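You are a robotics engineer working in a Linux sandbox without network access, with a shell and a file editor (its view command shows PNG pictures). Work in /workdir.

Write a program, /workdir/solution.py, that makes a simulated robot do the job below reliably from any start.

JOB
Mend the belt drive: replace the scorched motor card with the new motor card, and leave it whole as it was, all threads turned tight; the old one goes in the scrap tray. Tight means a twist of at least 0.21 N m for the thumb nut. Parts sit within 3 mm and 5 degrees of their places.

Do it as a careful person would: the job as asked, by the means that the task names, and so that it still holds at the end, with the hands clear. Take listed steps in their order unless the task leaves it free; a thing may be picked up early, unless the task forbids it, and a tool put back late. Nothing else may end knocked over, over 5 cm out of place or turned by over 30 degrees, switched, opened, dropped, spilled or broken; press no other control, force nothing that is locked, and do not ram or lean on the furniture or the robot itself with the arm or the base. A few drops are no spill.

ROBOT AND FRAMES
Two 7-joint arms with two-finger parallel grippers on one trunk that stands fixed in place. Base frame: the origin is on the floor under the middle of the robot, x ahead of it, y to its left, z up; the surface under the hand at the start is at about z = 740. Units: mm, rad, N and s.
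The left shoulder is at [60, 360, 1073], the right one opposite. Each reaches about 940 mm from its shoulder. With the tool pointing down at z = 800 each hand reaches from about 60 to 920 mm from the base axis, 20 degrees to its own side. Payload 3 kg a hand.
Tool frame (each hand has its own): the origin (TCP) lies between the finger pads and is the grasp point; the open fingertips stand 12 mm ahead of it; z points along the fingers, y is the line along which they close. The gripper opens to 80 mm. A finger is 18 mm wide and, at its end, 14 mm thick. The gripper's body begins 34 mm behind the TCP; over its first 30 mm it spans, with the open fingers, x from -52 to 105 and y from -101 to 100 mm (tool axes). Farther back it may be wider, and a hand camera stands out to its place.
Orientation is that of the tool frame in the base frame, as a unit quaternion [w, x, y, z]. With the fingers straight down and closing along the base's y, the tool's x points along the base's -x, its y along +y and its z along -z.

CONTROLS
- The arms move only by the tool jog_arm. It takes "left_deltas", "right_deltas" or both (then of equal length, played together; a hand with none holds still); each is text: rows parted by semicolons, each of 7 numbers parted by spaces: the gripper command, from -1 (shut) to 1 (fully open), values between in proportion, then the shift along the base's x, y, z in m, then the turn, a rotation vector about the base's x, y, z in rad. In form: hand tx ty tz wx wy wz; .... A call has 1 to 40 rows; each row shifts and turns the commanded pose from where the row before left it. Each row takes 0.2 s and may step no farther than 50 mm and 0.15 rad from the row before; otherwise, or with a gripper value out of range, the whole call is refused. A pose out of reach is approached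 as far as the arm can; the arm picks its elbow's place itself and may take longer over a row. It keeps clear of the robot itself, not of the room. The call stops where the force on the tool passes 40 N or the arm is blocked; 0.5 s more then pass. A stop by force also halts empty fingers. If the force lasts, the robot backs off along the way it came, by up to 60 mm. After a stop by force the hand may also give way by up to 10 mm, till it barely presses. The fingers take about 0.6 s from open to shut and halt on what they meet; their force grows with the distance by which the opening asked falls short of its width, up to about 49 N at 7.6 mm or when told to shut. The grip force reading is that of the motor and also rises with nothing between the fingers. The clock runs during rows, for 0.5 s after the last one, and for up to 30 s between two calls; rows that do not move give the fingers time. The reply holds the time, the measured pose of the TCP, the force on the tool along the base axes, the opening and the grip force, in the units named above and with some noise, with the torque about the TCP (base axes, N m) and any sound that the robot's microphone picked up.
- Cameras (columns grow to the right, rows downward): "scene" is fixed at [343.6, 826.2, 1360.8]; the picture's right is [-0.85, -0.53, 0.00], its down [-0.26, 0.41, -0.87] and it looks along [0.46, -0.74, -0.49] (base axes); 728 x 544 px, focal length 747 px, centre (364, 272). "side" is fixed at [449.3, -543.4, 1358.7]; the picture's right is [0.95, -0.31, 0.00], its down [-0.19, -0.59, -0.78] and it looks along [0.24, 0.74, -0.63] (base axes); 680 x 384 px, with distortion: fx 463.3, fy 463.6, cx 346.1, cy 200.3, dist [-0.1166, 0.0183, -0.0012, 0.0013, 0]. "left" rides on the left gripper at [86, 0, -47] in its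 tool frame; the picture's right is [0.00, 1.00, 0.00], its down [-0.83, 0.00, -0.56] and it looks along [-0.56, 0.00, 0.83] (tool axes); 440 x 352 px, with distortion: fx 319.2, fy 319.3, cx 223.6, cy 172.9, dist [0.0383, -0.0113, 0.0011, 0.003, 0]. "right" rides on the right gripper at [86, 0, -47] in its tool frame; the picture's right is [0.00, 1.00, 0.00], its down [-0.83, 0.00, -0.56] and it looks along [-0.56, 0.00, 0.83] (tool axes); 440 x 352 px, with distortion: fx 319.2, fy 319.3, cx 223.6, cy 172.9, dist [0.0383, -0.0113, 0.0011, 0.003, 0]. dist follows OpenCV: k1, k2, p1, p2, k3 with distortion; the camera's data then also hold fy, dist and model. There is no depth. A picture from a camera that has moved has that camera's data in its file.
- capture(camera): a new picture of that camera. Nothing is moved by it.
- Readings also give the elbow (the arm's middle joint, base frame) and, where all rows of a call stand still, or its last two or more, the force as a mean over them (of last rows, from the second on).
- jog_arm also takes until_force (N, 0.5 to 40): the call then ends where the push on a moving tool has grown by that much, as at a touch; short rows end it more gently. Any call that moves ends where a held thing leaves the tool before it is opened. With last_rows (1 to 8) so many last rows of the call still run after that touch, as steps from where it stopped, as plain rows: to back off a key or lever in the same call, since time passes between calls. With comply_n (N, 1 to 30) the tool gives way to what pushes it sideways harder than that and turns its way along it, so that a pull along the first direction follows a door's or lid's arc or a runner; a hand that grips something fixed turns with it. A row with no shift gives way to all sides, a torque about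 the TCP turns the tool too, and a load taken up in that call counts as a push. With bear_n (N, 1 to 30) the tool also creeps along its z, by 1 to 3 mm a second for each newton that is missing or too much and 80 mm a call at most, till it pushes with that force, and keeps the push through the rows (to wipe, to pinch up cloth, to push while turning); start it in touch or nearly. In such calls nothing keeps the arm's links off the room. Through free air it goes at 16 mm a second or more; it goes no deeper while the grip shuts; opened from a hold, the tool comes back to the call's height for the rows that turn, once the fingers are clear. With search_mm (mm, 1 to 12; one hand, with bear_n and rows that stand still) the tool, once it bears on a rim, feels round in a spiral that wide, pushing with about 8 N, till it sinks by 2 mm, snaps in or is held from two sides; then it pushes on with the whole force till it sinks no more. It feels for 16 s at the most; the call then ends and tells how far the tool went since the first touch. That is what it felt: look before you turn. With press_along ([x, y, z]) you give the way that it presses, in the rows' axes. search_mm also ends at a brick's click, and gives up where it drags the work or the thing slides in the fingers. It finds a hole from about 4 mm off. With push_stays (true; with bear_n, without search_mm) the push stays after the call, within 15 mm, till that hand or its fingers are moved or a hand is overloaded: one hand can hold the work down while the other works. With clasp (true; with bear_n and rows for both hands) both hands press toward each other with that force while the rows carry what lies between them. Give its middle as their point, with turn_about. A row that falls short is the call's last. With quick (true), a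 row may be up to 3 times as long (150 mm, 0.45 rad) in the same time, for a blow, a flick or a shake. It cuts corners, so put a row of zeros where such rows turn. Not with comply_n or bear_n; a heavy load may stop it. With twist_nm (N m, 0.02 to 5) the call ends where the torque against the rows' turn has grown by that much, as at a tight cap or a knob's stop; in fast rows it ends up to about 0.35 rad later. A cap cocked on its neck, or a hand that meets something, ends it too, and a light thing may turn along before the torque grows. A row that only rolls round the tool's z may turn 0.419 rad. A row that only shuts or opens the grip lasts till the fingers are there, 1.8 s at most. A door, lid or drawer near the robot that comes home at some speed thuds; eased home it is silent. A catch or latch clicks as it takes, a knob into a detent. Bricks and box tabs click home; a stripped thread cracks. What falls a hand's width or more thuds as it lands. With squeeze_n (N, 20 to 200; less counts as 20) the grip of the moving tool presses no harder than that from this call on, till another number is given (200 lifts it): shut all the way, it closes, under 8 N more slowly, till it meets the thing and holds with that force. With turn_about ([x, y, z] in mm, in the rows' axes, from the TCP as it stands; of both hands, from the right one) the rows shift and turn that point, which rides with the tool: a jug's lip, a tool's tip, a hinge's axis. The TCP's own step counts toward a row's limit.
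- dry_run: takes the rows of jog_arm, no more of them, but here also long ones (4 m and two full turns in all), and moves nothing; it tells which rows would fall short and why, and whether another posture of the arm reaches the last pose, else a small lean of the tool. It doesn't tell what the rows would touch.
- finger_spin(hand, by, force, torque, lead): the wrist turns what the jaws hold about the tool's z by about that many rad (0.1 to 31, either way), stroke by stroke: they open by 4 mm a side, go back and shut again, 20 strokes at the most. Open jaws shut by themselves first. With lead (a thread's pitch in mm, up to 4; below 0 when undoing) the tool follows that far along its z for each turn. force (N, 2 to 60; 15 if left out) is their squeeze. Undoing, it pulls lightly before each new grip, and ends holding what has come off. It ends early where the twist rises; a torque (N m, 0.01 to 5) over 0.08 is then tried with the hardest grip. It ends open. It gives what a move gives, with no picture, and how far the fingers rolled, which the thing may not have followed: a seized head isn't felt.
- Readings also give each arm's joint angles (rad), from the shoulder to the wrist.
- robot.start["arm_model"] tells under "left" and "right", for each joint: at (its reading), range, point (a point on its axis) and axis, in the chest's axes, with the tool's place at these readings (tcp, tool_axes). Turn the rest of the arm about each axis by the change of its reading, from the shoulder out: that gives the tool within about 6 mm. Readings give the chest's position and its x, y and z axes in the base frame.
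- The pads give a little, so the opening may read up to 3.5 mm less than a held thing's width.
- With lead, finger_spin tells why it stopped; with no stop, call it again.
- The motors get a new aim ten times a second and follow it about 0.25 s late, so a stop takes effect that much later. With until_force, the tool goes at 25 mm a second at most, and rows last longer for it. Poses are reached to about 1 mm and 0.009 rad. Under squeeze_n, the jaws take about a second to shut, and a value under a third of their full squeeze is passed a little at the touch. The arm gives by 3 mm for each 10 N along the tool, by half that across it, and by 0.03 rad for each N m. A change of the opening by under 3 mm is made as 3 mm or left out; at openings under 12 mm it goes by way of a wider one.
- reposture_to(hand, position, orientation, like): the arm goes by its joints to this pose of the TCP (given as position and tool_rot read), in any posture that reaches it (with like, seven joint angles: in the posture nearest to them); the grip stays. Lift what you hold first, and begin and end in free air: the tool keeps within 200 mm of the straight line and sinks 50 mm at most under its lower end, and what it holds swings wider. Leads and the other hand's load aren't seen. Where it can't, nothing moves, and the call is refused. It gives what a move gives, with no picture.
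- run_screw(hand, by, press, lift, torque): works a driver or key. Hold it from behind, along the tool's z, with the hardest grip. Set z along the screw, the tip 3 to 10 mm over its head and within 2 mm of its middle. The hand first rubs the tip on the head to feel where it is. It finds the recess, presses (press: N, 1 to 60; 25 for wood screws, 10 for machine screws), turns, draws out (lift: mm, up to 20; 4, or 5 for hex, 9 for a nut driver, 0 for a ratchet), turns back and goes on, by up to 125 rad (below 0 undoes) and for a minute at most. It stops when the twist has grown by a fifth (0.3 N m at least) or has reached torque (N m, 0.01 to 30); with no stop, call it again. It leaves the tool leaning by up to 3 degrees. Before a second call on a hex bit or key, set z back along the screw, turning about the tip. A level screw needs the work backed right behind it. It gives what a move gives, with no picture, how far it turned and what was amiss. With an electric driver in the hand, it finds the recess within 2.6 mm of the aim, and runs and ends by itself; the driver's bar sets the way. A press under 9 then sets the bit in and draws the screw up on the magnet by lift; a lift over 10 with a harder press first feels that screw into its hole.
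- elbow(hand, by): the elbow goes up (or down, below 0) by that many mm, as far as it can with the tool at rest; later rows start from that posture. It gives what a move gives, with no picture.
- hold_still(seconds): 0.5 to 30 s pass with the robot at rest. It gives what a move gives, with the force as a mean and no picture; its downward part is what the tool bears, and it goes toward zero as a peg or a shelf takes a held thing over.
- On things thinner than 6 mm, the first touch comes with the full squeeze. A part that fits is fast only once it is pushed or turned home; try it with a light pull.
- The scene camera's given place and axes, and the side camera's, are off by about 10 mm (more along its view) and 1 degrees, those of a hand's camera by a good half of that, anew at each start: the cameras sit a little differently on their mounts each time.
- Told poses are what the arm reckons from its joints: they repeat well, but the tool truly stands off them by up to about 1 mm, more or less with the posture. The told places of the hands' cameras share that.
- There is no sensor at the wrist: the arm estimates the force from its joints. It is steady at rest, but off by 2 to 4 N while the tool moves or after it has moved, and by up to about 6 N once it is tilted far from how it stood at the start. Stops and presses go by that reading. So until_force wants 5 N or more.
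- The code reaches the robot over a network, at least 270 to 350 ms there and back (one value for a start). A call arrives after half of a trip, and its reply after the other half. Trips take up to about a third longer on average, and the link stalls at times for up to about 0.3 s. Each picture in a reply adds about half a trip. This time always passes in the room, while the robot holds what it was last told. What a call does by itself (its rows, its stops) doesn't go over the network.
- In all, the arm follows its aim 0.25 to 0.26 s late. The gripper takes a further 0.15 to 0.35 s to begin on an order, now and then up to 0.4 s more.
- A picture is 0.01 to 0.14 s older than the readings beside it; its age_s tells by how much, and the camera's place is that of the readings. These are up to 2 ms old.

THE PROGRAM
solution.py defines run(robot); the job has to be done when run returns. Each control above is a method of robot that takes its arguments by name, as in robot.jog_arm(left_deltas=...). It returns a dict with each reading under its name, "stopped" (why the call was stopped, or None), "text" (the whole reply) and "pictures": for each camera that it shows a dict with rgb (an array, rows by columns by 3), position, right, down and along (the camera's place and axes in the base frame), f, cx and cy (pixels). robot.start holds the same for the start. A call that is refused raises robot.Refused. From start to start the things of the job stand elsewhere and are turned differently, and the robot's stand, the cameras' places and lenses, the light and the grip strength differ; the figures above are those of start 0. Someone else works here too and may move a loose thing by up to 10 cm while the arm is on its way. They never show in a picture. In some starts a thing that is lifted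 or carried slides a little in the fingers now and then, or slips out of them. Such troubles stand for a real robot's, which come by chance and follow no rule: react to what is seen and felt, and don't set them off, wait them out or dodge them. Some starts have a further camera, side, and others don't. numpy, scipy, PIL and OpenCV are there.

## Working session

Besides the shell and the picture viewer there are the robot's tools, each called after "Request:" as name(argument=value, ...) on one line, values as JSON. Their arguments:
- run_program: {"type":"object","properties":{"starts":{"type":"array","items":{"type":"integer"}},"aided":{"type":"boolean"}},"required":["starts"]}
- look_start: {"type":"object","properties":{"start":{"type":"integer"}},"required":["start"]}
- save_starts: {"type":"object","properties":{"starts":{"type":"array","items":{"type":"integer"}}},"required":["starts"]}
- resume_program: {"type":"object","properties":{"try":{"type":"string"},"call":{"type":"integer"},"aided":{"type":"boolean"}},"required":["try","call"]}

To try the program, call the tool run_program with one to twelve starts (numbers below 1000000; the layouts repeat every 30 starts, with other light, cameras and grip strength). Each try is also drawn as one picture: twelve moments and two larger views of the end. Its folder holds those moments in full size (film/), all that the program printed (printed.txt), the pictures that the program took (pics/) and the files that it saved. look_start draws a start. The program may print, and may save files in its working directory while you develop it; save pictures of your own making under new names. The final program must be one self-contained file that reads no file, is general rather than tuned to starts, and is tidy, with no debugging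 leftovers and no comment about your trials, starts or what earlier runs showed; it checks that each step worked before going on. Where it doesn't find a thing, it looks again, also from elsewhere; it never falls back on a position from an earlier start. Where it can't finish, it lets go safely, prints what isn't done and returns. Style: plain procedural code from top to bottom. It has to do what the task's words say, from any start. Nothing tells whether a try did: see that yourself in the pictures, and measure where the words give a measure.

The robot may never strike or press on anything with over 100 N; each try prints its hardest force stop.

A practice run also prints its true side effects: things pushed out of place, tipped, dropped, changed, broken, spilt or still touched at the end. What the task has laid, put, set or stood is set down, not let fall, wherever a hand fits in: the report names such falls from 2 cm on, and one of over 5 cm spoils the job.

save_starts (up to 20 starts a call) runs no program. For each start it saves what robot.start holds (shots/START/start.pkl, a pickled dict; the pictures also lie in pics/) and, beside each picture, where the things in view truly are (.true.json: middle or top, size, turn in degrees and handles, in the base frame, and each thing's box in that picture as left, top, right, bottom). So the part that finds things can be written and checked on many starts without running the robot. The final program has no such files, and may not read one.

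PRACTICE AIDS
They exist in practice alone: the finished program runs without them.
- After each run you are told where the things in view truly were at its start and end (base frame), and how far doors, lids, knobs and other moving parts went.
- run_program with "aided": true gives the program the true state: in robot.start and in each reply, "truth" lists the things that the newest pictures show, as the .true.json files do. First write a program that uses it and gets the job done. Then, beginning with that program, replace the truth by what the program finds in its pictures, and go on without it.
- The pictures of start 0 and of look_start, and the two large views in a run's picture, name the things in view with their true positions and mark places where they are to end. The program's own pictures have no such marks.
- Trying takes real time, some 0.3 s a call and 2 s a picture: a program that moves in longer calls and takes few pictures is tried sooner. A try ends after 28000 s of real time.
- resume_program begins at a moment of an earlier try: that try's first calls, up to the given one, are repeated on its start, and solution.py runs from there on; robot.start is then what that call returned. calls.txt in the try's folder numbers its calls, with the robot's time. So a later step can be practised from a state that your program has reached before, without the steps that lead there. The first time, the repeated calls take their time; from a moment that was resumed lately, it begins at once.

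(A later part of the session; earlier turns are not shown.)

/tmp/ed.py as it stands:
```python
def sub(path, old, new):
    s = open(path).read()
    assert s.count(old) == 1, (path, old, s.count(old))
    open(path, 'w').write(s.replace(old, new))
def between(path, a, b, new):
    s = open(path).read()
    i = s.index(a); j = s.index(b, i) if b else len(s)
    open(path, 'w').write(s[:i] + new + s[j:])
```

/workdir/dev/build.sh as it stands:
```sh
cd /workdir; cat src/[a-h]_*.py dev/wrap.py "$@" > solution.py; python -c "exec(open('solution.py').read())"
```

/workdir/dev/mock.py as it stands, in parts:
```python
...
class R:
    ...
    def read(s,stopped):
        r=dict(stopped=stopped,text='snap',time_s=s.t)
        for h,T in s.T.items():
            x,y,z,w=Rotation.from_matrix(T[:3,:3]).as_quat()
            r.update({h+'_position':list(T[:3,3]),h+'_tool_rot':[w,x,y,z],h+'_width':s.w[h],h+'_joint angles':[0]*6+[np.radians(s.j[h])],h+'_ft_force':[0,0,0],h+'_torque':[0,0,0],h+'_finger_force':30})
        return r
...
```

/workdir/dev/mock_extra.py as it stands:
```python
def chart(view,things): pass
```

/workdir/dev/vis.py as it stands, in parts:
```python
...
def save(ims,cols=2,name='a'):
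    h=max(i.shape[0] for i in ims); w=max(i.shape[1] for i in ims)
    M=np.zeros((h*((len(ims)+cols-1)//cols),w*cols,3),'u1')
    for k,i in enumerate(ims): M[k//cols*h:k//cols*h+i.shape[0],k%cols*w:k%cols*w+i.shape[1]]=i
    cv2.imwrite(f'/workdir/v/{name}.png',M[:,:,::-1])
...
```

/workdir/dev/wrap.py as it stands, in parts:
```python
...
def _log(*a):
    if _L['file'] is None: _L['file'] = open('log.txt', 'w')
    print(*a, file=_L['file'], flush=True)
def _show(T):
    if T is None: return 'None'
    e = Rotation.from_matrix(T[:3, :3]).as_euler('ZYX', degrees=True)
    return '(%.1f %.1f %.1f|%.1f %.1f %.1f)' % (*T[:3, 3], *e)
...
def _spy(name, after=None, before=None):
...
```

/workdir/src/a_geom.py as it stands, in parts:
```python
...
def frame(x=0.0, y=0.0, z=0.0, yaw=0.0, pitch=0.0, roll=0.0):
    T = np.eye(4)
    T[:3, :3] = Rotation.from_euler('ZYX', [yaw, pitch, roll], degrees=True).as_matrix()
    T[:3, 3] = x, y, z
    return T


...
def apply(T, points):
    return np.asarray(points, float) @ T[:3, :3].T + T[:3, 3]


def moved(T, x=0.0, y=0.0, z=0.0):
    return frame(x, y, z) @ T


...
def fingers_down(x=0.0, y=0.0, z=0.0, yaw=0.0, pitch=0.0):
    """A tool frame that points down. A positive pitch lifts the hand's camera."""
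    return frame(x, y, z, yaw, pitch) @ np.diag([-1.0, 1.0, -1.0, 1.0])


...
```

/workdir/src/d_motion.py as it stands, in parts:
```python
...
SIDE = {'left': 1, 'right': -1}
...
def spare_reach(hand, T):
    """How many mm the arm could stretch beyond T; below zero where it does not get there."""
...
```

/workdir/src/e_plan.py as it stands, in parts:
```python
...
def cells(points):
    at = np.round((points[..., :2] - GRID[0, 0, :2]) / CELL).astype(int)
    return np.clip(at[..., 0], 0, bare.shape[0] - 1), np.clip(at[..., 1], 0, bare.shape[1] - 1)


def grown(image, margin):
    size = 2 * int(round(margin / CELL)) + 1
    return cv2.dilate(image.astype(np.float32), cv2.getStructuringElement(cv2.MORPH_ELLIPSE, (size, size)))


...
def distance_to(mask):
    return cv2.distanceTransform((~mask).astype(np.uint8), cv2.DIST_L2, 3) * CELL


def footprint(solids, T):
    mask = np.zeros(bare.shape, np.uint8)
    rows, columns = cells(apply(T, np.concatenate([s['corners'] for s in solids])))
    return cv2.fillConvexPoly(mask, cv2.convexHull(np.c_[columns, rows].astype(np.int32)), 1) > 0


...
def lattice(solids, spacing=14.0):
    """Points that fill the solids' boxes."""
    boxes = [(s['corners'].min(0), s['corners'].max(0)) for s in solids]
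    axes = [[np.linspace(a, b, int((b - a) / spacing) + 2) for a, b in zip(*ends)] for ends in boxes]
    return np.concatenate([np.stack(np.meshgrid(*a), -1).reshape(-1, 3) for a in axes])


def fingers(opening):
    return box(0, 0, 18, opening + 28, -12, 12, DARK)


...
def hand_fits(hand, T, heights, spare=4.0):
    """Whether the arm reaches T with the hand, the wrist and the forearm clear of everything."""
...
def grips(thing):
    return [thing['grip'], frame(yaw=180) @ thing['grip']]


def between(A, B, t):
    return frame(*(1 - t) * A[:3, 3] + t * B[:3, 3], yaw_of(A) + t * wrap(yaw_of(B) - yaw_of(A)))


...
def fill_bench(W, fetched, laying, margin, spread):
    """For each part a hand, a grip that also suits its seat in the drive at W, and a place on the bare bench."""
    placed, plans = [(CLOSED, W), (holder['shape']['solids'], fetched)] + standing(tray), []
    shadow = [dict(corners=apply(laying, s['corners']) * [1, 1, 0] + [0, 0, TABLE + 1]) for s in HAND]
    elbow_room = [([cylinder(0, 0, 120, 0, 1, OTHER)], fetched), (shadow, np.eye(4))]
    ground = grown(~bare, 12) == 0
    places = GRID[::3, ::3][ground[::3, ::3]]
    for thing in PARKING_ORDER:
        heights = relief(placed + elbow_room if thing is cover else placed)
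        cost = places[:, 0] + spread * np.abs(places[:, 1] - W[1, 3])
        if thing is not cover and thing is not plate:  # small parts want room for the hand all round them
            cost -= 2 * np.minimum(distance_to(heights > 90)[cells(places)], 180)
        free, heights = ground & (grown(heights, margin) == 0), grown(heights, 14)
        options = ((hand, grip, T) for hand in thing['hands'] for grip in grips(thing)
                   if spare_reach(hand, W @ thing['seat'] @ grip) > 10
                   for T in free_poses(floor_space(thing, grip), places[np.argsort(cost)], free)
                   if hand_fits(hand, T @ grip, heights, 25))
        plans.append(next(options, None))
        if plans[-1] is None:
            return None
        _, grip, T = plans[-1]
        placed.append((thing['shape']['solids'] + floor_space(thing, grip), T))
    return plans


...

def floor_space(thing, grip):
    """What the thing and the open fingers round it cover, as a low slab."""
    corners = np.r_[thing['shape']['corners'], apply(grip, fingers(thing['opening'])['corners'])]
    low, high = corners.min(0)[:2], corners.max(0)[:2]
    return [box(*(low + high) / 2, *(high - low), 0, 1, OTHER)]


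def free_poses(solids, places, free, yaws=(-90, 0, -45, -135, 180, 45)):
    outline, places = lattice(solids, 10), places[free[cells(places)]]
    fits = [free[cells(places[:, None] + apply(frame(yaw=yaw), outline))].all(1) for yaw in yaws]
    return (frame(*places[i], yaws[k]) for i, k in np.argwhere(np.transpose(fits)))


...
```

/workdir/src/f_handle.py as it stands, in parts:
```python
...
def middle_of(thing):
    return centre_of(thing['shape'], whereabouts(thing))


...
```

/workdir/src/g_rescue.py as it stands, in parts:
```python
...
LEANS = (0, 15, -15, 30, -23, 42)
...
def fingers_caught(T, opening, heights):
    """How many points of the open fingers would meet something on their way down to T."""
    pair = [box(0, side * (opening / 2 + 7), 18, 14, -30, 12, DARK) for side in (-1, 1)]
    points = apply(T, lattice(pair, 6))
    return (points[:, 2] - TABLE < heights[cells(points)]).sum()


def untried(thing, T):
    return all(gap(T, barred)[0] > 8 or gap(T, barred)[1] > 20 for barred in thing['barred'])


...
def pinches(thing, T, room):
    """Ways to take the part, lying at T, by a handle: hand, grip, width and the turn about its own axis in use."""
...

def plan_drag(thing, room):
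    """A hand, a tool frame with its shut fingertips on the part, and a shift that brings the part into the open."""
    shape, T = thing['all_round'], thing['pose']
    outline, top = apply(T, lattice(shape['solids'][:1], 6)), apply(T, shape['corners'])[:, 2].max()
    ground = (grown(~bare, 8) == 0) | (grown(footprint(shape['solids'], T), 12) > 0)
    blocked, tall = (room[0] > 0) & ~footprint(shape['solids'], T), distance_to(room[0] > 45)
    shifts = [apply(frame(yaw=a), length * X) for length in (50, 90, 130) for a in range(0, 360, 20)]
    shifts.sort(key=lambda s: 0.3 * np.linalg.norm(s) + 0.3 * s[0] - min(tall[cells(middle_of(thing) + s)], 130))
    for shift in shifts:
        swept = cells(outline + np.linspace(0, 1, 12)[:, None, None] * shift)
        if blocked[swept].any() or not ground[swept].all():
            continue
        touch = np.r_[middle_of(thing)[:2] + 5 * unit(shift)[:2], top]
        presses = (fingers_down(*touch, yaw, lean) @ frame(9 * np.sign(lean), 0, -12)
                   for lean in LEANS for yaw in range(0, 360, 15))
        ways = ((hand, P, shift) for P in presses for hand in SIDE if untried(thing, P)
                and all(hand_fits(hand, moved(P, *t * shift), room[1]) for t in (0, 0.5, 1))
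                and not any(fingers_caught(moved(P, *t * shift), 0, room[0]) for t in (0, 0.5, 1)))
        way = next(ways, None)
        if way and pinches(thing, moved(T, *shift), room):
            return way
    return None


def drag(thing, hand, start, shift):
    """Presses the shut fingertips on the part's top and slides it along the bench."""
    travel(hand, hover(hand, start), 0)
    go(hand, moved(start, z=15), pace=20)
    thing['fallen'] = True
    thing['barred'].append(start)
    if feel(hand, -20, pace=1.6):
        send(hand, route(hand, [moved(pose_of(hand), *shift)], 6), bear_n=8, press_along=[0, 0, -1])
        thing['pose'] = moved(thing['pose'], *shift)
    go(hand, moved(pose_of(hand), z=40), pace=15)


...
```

View /workdir/v/c0.png

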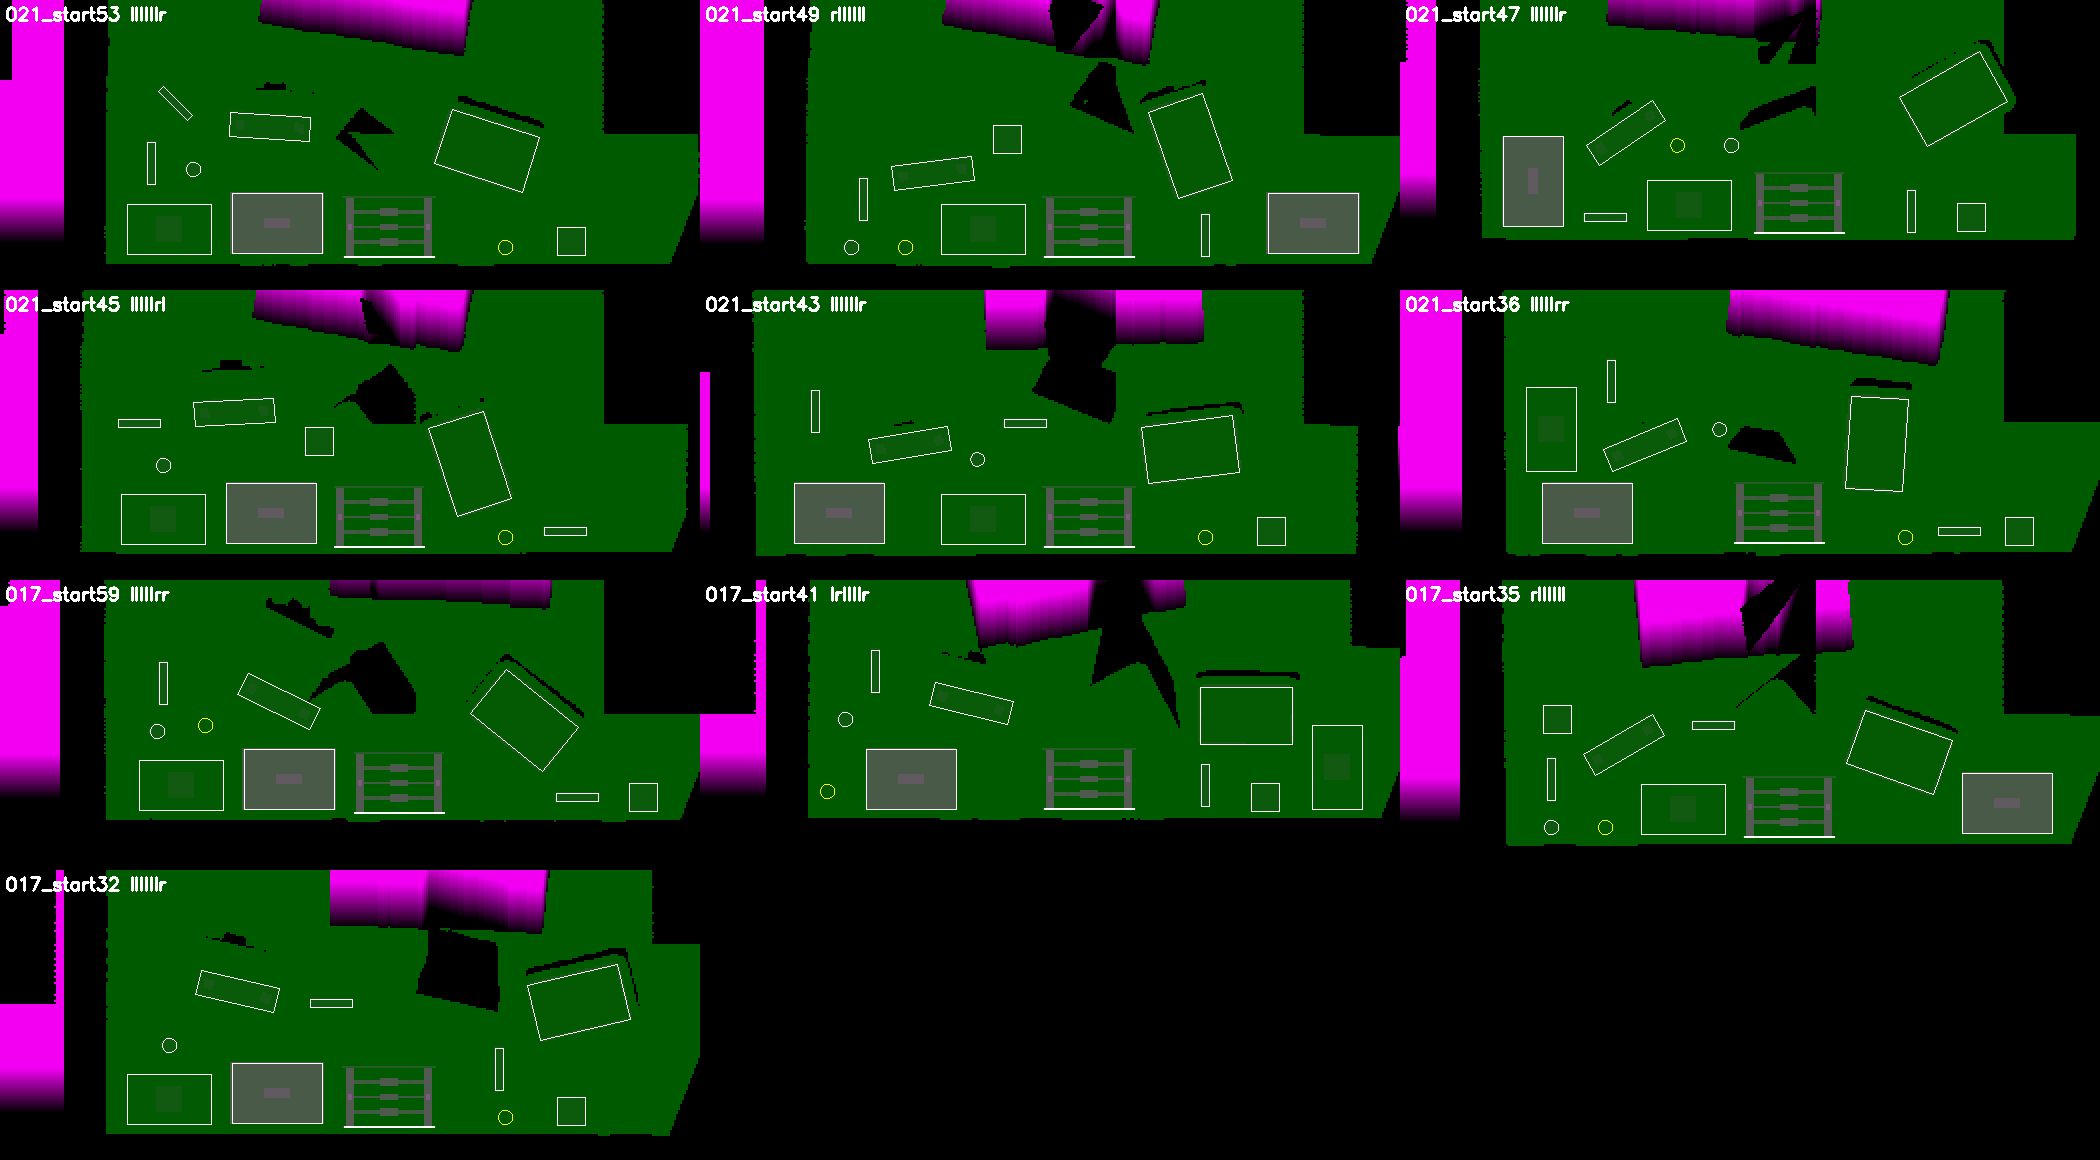

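View /workdir/v/c1.png

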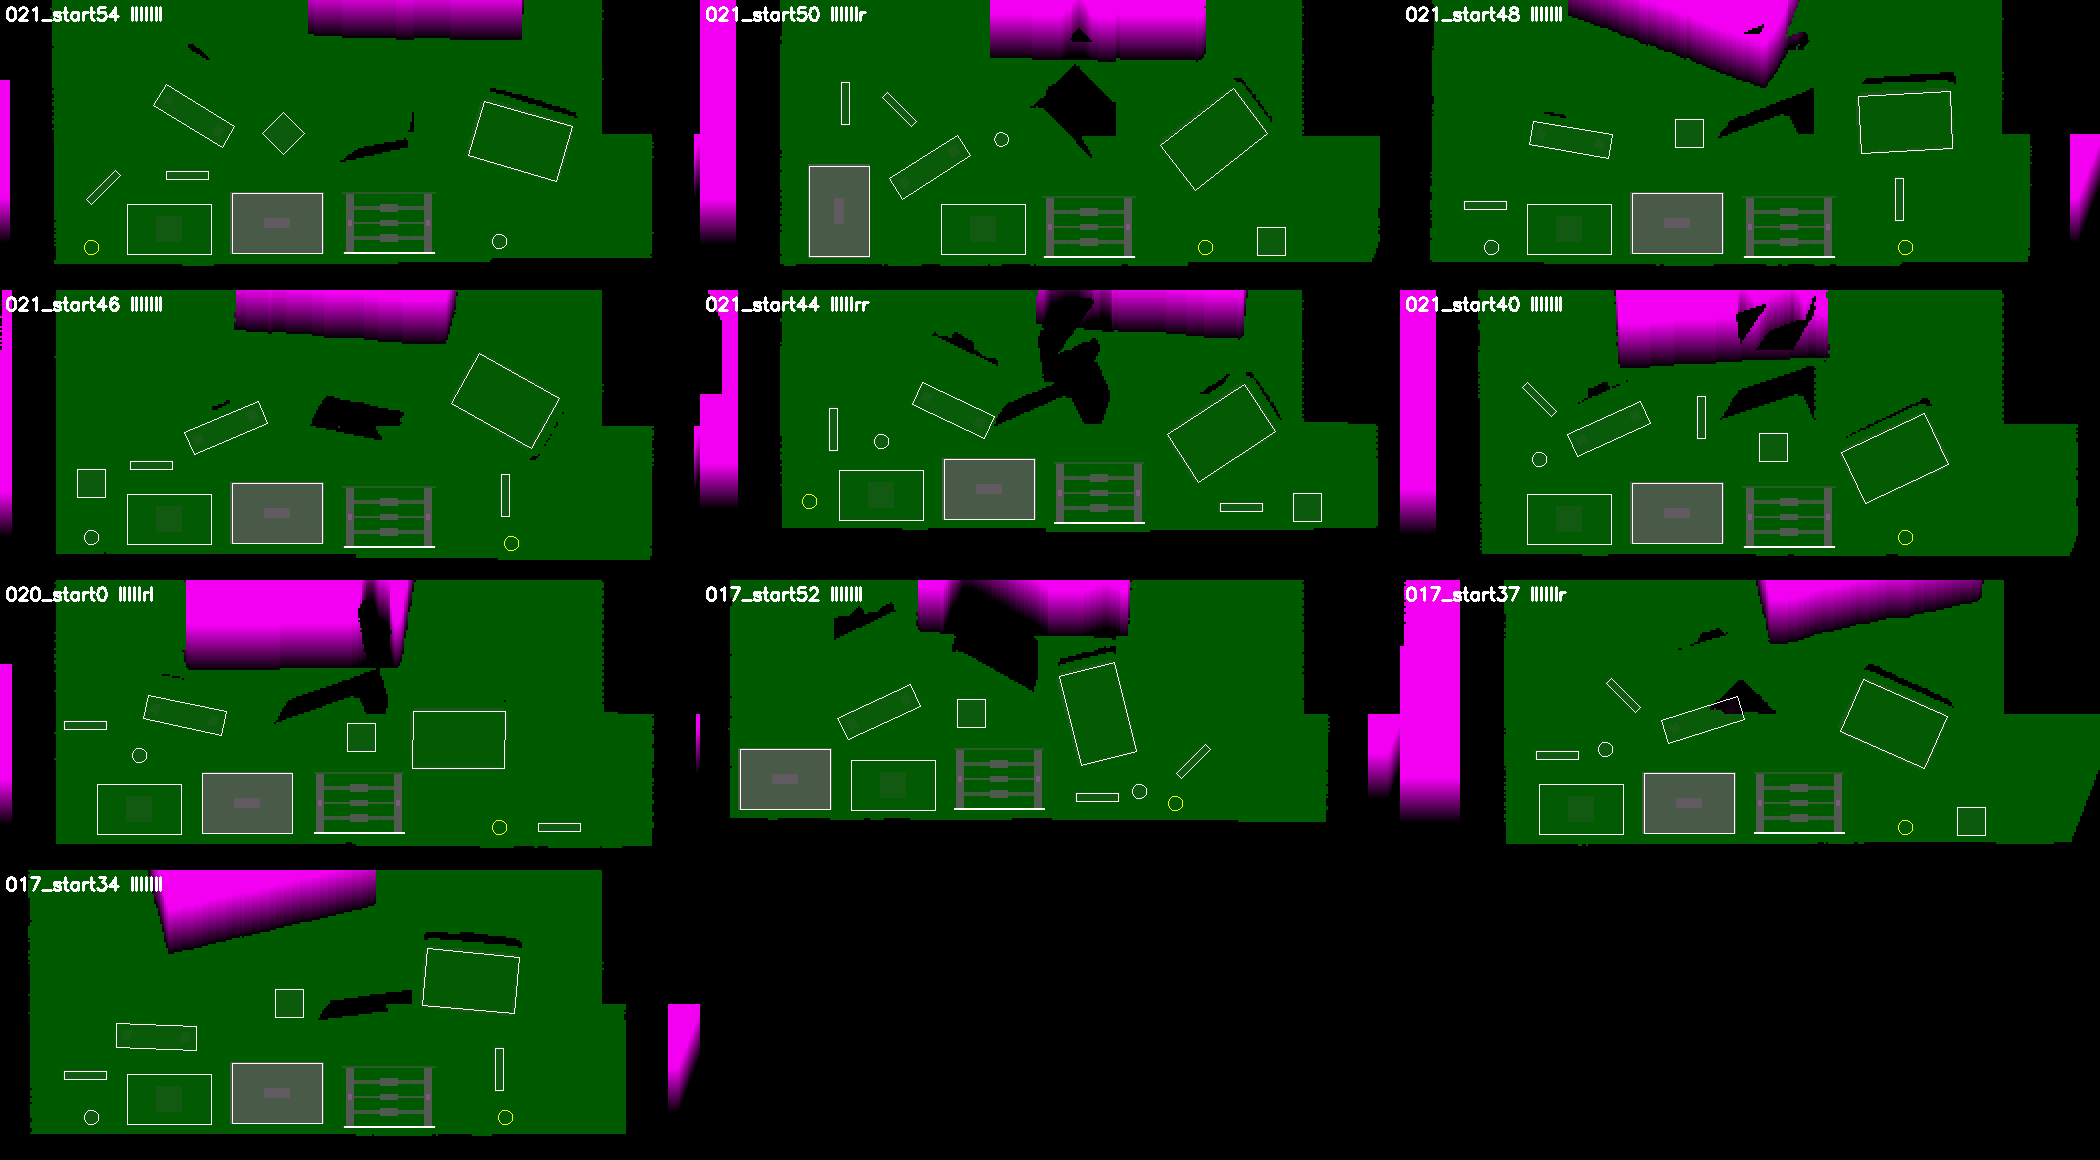

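```bash
cd /workdir && python - <<'E'
exec(open('/tmp/ed.py').read())
between('src/e_plan.py',"        options = ((hand, grip, T) for hand in thing['hands']","    return plans\n","""        choices = [(hand, grip) for hand, grip in product(thing['hands'], grips(thing))
                   if spare_reach(hand, W @ thing['seat'] @ grip) > 10]
        options = ((hand, grip, T) for T in free_poses(floor_space(thing), places[np.argsort(cost)], free)
                   for hand, grip in choices if hand_fits(hand, T @ grip, heights, 25))
        plans.append(next(options, None))
        if plans[-1] is None:
            return None
        placed.append((thing['shape']['solids'] + floor_space(thing), plans[-1][2]))
""")
sub('src/e_plan.py',"def floor_space(thing, grip):","def floor_space(thing):")
sub('src/e_plan.py',"apply(grip, fingers(thing['opening'])['corners'])]","apply(thing['grip'], fingers(thing['opening'])['corners'])]")
between('src/g_rescue.py','def plan_drag(thing, room):','def drag(thing','''def presses(thing, room):
    """Hands and tool frames with the shut fingertips on top of the part, the most central and upright ones first."""
    shape, T = thing['all_round'], thing['pose']
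    top, size = apply(T, shape['corners'])[:, 2].max(), np.ptp(shape['corners'], axis=0)
    offsets = [0 * X] + [T[:3, :3] @ (axis * size / 3) for axis in (X, -X, Y, -Y, Z, -Z) if abs(T[2, :3] @ axis) < 0.5]
    frames = (fingers_down(*(middle_of(thing) + offset)[:2], top, yaw, lean) @ frame(9 * np.sign(lean), 0, -12)
              for offset, lean, yaw in product(offsets, LEANS, range(0, 360, 15)))
    return [(hand, P) for P in frames for hand in SIDE if hand_fits(hand, P, room[1]) and untried(thing, P)]


def plan_drag(thing, room):
    """A hand, its press on the part, and a shift along the bench that brings the part into the open."""
    T, solids = thing['pose'], thing['all_round']['solids']
    outline, own = apply(T, lattice(solids[:1], 6)), footprint(solids, T)
    free = own | ((room[0] == 0) & ((grown(~bare, 8) == 0) | (grown(own, 12) > 0)))
    space, choices = distance_to(room[0] > 45), presses(thing, room)
    shifts = [apply(frame(yaw=a), length * X) for length in (50, 90, 130) for a in range(0, 360, 20)]
    shifts.sort(key=lambda s: 0.3 * np.linalg.norm(s) + 0.3 * s[0] - min(space[cells(middle_of(thing) + s)], 130))
    for shift in shifts:
        if free[cells(outline + np.linspace(0, 1, 12)[:, None, None] * shift)].all():
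            for hand, P in choices if pinches(thing, moved(T, *shift), room) else []:
                way = [moved(P, *t * shift) for t in (1, 0.5, 0)]
                if all(hand_fits(hand, S, room[1]) and not fingers_caught(S, 0, room[0]) for S in way):
                    return hand, P, shift
    return None


''')
E
(timeout 570 python dev/t8.py 0 2 > /tmp/m0.txt 2>&1 &); timeout 570 python dev/t8.py 1 2 > /tmp/m1.txt 2>&1; sleep 8; cat /tmp/m0.txt /tmp/m1.txt | grep -v drag
```

```text
017_start41 card comb dok (926.4 -434.6 740.0|-89 0 0) 1.3s
017_start35 air filter dok (847.6 248.6 740.0|-35 0 0) 0.5s
card comb {'ok': 35, 'rok': 4, 'dok': 1}
fan plate {'ok': 17}
air filter {'ok': 14, 'rok': 5, 'dok': 1}
cover {'ok': 10}
thumb nut {'rok': 9, 'ok': 31}
017_start52 air filter drok (859.0 300.2 740.0|6 0 0) 0.8s
card comb {'ok': 35, 'rok': 5}
fan plate {'ok': 20}
air filter {'ok': 16, 'rok': 3, 'drok': 1}
cover {'ok': 10}
thumb nut {'ok': 35, 'rok': 5}
```

```bash
cd /workdir && python - <<'E'
from PIL import Image
a=Image.open('v/c0.png'); b=Image.open('v/c1.png'); W=Image.new('RGB',(a.width,a.height+b.height)); W.paste(a,(0,0)); W.paste(b,(0,a.height)); W.resize((W.width*2//3,W.height*2//3)).save('v/a.png')
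E
sh dev/build.sh && timeout 500 python dev/mock.py 014_start37 dev/mock_extra.py | grep -v "\-1000" | tail -15
```

```text
  335  115 park card comb
  372  128 park card comb
  410  141 scrap_old_card 
  450  155 fit_new_card 
  517  178 refit card comb
  563  195 refit card comb
  620  212 refit fan plate
  665  228 refit air filter
  705  244 refit cover
  751  261 refit_nut thumb nut
  815  283 refit_nut thumb nut
  875  305 return_holder 
  897  311 return_drive 
  930  323 withdraw 
end 933.9000000000409 325
```

View /workdir/v/a.png

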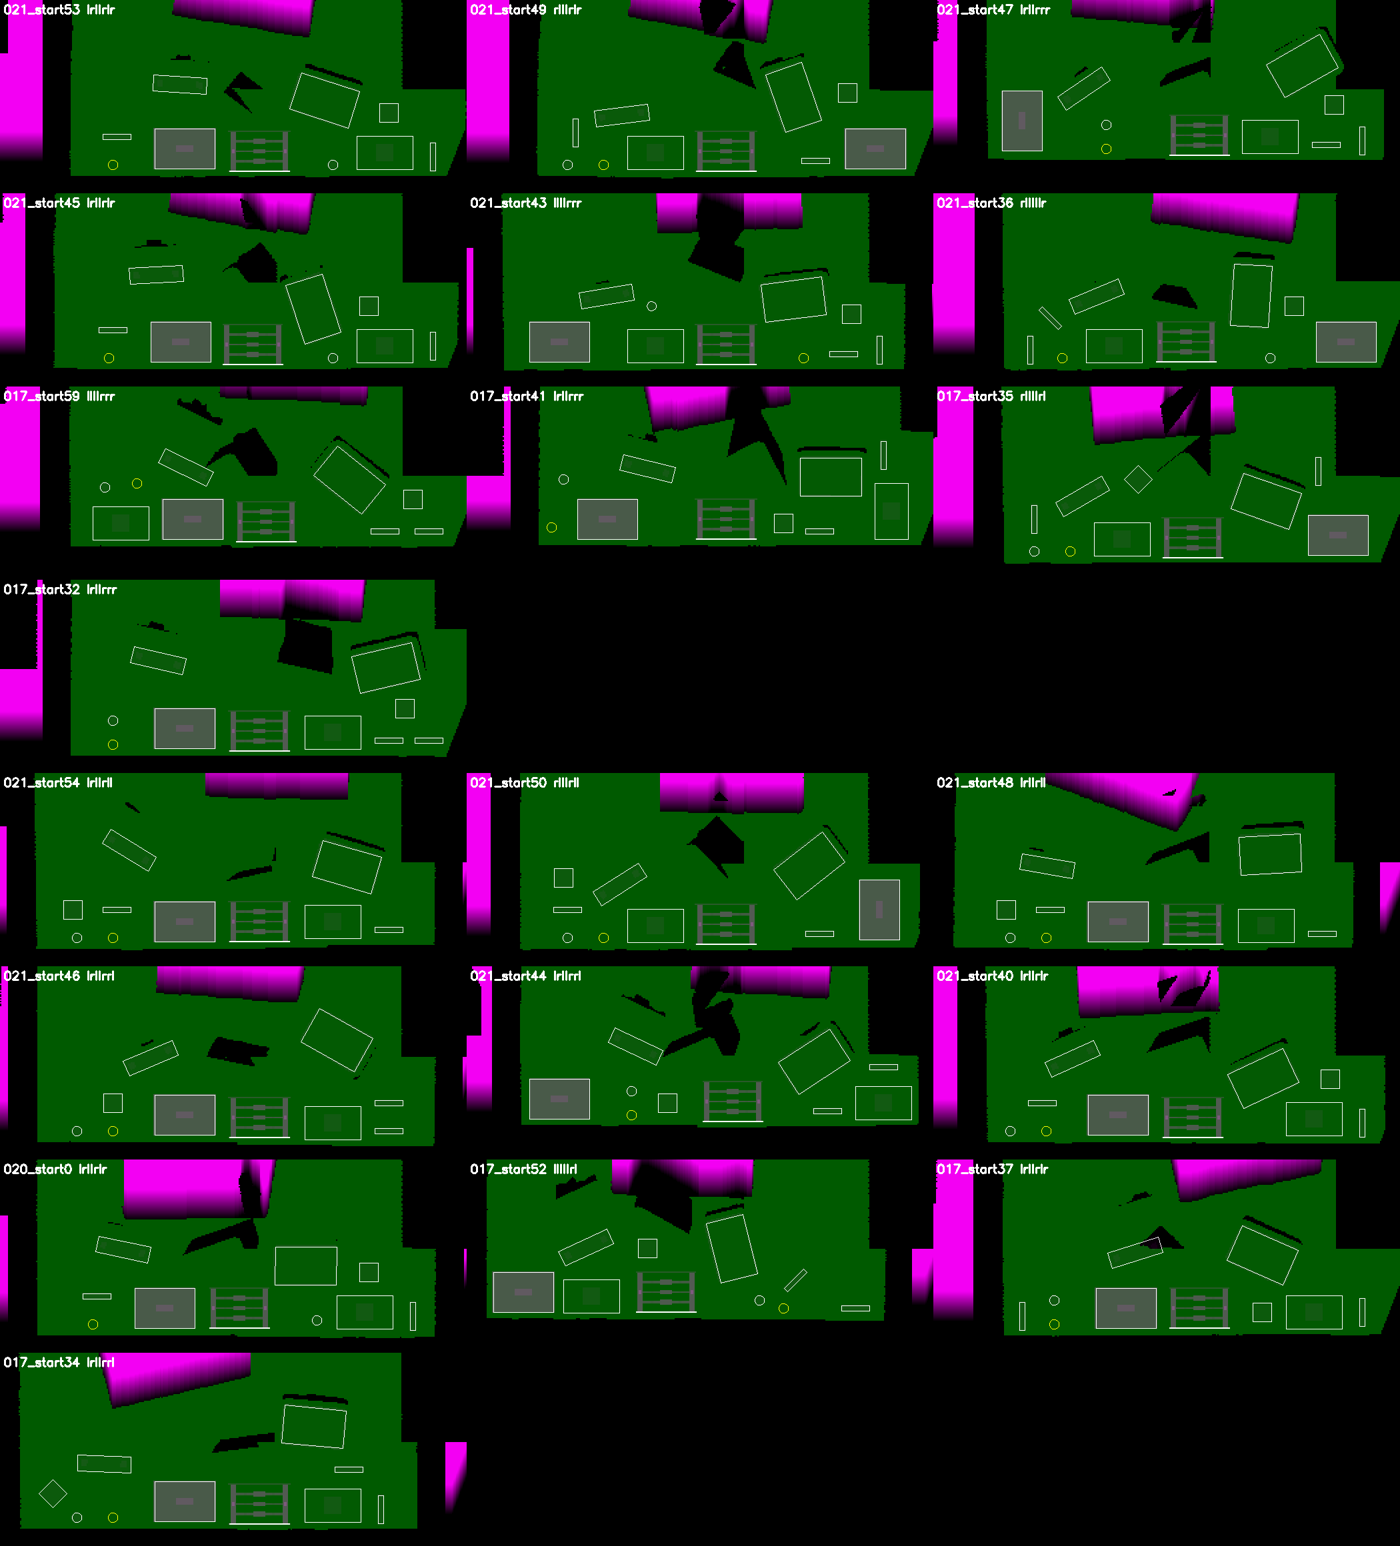

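```bash
cd /workdir && for r in 021_start43 021_start44 021_start47; do echo "== $r"; grep -n "slipped\|lost the" runs/$r/log.txt | cut -d: -f1 | while read n; do sed -n "$((n-1)),$((n))p" runs/$r/log.txt | cut -c1-130; sed -n "$n,\$p" runs/$r/log.txt | grep -m1 -A2 "locate" | cut -c1-110; done; done
```

```text
== 021_start43
#93 274/569 l go<travel<lower [658.1, -8.8, 930.4] y7 l0 e -105.9 -80.8 0.4|-0.3 -0.5 -173.1 F -0 -1 -1 Tz 0.13 w 0.0 26.2 j31 35 
!!!! Setback: the thumb nut slipped out of the fingers.
   locate thumb nut 3 4 0.78 (648.6 -20.4 869.9|-3.2 -0.9 -0.4)
     TRUE thumb nut [583.0, -180.0, 748.0] 43.0 0 [740.0, 757.0]
     TRUE thumb nut [648.0, -21.0, 878.0] 92.0 0 [870.0, 887.0]
#133 382/701 l go<settle<lower [763.7, 71.9, 780.3] y-180 l0 e -0.0 -0.1 -0.2|0.1 -0.0 -0.3 F 2 -2 0 Tz 0.14 w 0.0 26.8 j6 65 26 -
!!!! Setback: the thumb nut slipped out of the fingers.
   locate thumb nut 3 4 0.86 (764.1 72.5 740.0|-16.4 0.0 0.0)
     TRUE thumb nut [583.0, -180.0, 748.0] 43.0 0 [740.0, 757.0]
     TRUE thumb nut [765.0, 72.0, 748.0] -105.0 0 [740.0, 757.0]
#348 918/1328 l go<travel<lower [657.4, 319.0, 927.9] y-108 l8 e 54.7 321.0 -0.1|-8.7 12.7 72.2 F 2 -2 -0 Tz 0.13 w 0.0 27.4 j-8 1
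!!!! Setback: the card comb slipped out of the fingers.
   locate card comb 3 6 0.86 (652.4 405.2 749.5|114.0 -89.1 7.8)
     TRUE card comb [812.0, 192.0, 749.0] 179.0 0 [740.0, 759.0]
     TRUE card comb [659.0, 396.0, 750.0] 174.0 90 [743.0, 757.0]
#541 1379/1876 l go<lift<pick [630.9, 252.0, 926.7] y-90 l0 e 0.4 -0.3 -79.4|0.0 -0.2 -0.0 F 1 1 -2 Tz 0.08 w 0.0 27.3 j-36 24 49 
!!!! Setback: the cover slipped out of the fingers.
   locate cover 3 1 0.93 (630.3 252.1 740.0|90.7 0.0 0.0)
     TRUE drive cover [631.0, 252.0, 794.0] -90.0 0 [740.0, 848.0]
#550 1398/1894 l go<travel<inspect [620.7, 40.0, 977.5] y-90 l1 e -0.8 0.3 -0.5|0.5 0.2 0.3 F 3 1 0 Tz 0.11 w 
#626 1604/2301 l stroke<tighten_nut<refit_nut [617.6, -52.8, 889.8] y-252 l1 e -3.7 -15.5 4.6|-1.6 0.1 -0.8 F 6 -11 -6 Tz 0.1 w 0.
!!!! Setback: the fingers lost the nut.
#639 1650/2396 l stroke<tighten_nut<refit_nut [592.1, -50.8, 891.4] y96 l1 e -5.6 -13.0 2.7|-1.1 0.1 -1.7 F 2 -11 -4 Tz 0.04 w 0.0
!!!! Setback: the fingers lost the nut.
#655 1696/2470 l stroke<tighten_nut<refit_nut [579.5, -47.3, 895.2] y-91 l2 e -8.0 -20.3 5.6|0.0 2.4 143.6 F -2 -10 -4 Tz 0.03 w 1
!!!! Setback: the fingers lost the nut.
#666 1729/2532 l stroke<tighten_nut<refit_nut [572.1, -35.0, 894.9] y-236 l1 e -3.5 -11.8 4.0|-0.5 -0.4 -1.1 F 0 -17 2 Tz 0.27 w 0
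!!!! Setback: the fingers lost the nut.
#683 1780/2618 l stroke<tighten_nut<refit_nut [546.0, -15.7, 889.3] y-39 l0 e -0.1 0.2 0.9|1.2 0.6 -159.8 F 1 -5 -0 Tz 0.14 w 0.4 
!!!! Setback: the fingers lost the nut.
#696 1823/2686 l stroke<tighten_nut<refit_nut [534.7, -12.3, 889.1] y-15 l1 e 0.6 -1.4 1.1|1.4 -0.4 -136.5 F 0 -3 -2 Tz 0.03 w 0.0
!!!! Setback: the fingers lost the nut.
== 021_start44
#137 344/533 l go<settle<lower [815.1, 479.9, 803.1] y-180 l0 e -0.6 0.1 22.3|0.1 0.3 -0.2 F -0 1 -1 Tz -0.13 w 0.0 28.9 j-23 62 2
!!!! Setback: the thumb nut slipped out of the fingers.
   locate thumb nut 3 4 0.87 (812.3 478.4 740.0|13.5 0.0 0.0)
     TRUE thumb nut [813.0, 479.0, 748.0] -138.0 0 [740.0, 757.0]
     TRUE thumb nut [670.0, -58.0, 878.0] -90.0 0 [870.0, 887.0]
#154 389/570 l go<lift<pick [812.8, 478.9, 815.9] y-179 l0 e -0.3 0.0 -114.1|0.1 -0.2 -0.0 F -0 -2 -2 Tz 0.02 w 0.0 27.6 j-23 60 2
!!!! Setback: the thumb nut slipped out of the fingers.
   locate thumb nut 3 4 0.86 (812.7 478.2 740.0|15.7 0.0 0.0)
     TRUE thumb nut [813.0, 479.0, 748.0] -134.0 0 [740.0, 757.0]
     TRUE thumb nut [670.0, -58.0, 878.0] -90.0 0 [870.0, 887.0]
#570 1425/1974 l stroke<tighten_nut<refit_nut [668.5, 88.3, 886.3] y-249 l1 e 0.3 -0.4 0.1|-0.1 0.1 -0.2 F 2 0 -1 Tz -0.14 w 1.7 0
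!!!! Setback: the fingers lost the nut.
#587 1475/2043 l stroke<tighten_nut<refit_nut [702.8, 90.9, 889.1] y-15 l1 e -1.8 3.2 -0.2|-0.9 0.3 -131.8 F -1 2 1 Tz -0.04 w 0.0
!!!! Setback: the fingers lost the nut.
#602 1517/2124 l stroke<tighten_nut<refit_nut [723.3, 93.4, 887.4] y-30 l1 e -1.2 4.3 -2.1|-0.1 1.5 -150.1 F -1 1 2 Tz -0.09 w 0.0
!!!! Setback: the fingers lost the nut.
#616 1560/2205 l stroke<tighten_nut<refit_nut [749.3, 97.0, 888.1] y-37 l0 e 1.8 8.0 -0.8|-0.4 0.5 -159.9 F -2 1 1 Tz -0.06 w 3.8 
!!!! Setback: the fingers lost the nut.
#630 1603/2290 l stroke<tighten_nut<refit_nut [766.9, 87.8, 891.0] y-22 l1 e -3.8 3.3 2.0|-1.6 1.0 -149.0 F -10 7 1 Tz -0.14 w 0.0
!!!! Setback: the fingers lost the nut.
#643 1647/2382 l stroke<tighten_nut<refit_nut [774.0, 81.8, 888.4] y-232 l1 e 0.3 2.9 0.1|0.3 -0.1 -0.3 F 1 0 1 Tz -0.11 w 0.0 3.9
!!!! Setback: the fingers lost the nut.
#660 1699/2471 l stroke<tighten_nut<refit_nut [729.2, 112.1, 889.2] y-8 l1 e -5.4 3.3 0.2|-0.8 0.2 -132.1 F -10 6 0 Tz -0.18 w 0.0
!!!! Setback: the fingers lost the nut.
#673 1740/2543 l stroke<tighten_nut<refit_nut [734.6, 112.1, 890.8] y-1 l1 e -4.8 2.8 1.6|-0.9 0.5 -126.7 F -8 5 0 Tz -0.15 w 0.0 
!!!! Setback: the fingers lost the nut.
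== 021_start47
#94 287/558 l go<travel<lower [675.0, -36.1, 929.9] y59 l0 e -77.0 -300.1 -0.1|0.1 -0.3 -121.2 F 0 -0 0 Tz -0.09 w 0.0 32.3 j43 42
!!!! Setback: the thumb nut slipped out of the fingers.
   locate thumb nut 3 4 0.73 (668.7 -22.0 885.8|5.7 -0.3 -179.8)
     TRUE thumb nut [656.0, 190.0, 748.0] -47.0 0 [740.0, 757.0]
     TRUE thumb nut [669.0, -22.0, 878.0] -152.0 180 [870.0, 887.0]
#581 1376/2398 l go<settle<lower [816.6, 365.8, 838.0] y-56 l10 e 0.4 0.1 0.7|0.1 -0.3 -0.2 F 0 1 4 Tz -0.03 w 0.0 28.5 j-3 59 8 -
!!!! Setback: the new card slipped out of the fingers.
   locate new card 3 3 0.76 (818.5 361.6 750.9|123.8 3.4 -0.1)
     TRUE motor card [817.0, 364.0, 785.0] -57.0 4 [745.0, 826.0]
     TRUE scorched motor card [895.0, -286.0, 747.0] -63.0 86 [740.0, 755.0]
```

```bash
cd /workdir && python - <<'E'
exec(open('/tmp/ed.py').read())
sub('src/e_plan.py','''        cost = places[:, 0] + spread * np.abs(places[:, 1] - W[1, 3])
        if thing is not cover and thing is not plate:  # small parts want room for the hand all round them
            cost -= 2 * np.minimum(distance_to(heights > 90)[cells(places)], 180)
''','''        cost = spread * np.abs(places[:, 1] - W[1, 3])
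        if thing is cover or thing is plate:
            cost += places[:, 0]
        else:  # small parts lie back from the edge, with room for the hand all round them
            cost += np.abs(places[:, 0] - W[0, 3] - 10) - 2 * np.minimum(distance_to(heights > 90)[cells(places)], 180)
''')
E
cat >> dev/wrap.py <<'E'
_spy('plan_drag', lambda r, t, room: _log('   drag', t['name'], r and (r[0], _show(r[1]), r[2])))
E
(timeout 570 python dev/t8.py 0 2 10 > /tmp/m0.txt 2>&1 &); timeout 570 python dev/t8.py 1 2 10 > /tmp/m1.txt 2>&1; sleep 8; cat /tmp/m0.txt /tmp/m1.txt | grep -v drag; sh dev/build.sh
```

```text
021_start53 air filter dok (746.4 353.3 740.0|-91 0 0) 1.0s
021_start47 air filter dok (658.8 146.1 740.0|-84 0 0) 1.0s
021_start36 card comb dok (650.9 -270.2 740.0|-145 0 0) 1.2s
017_start41 card comb dok (941.7 -450.1 740.0|-85 0 0) 1.2s
card comb {'ok': 34, 'rok': 4, 'dok': 2}
fan plate {'ok': 14, 'rok': 2}
air filter {'dok': 2, 'ok': 12, 'rok': 6}
cover {'ok': 10}
thumb nut {'rok': 8, 'ok': 32}
021_start50 card comb dok (690.7 -262.8 740.0|-82 0 0) 1.6s
021_start50 card comb dok (695.5 -258.3 740.0|-85 0 0) 1.6s
020_start0 card comb dok (606.5 -61.0 740.0|-95 0 0) 1.8s
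020_start0 card comb dok (645.6 -56.8 740.0|-84 0 0) 1.8s
017_start52 air filter drok (886.0 322.8 740.0|-5 0 0) 0.9s
card comb {'ok': 32, 'dok': 4, 'rok': 4}
fan plate {'ok': 20}
air filter {'ok': 16, 'rok': 3, 'drok': 1}
cover {'ok': 10}
thumb nut {'ok': 38, 'rok': 2}
```

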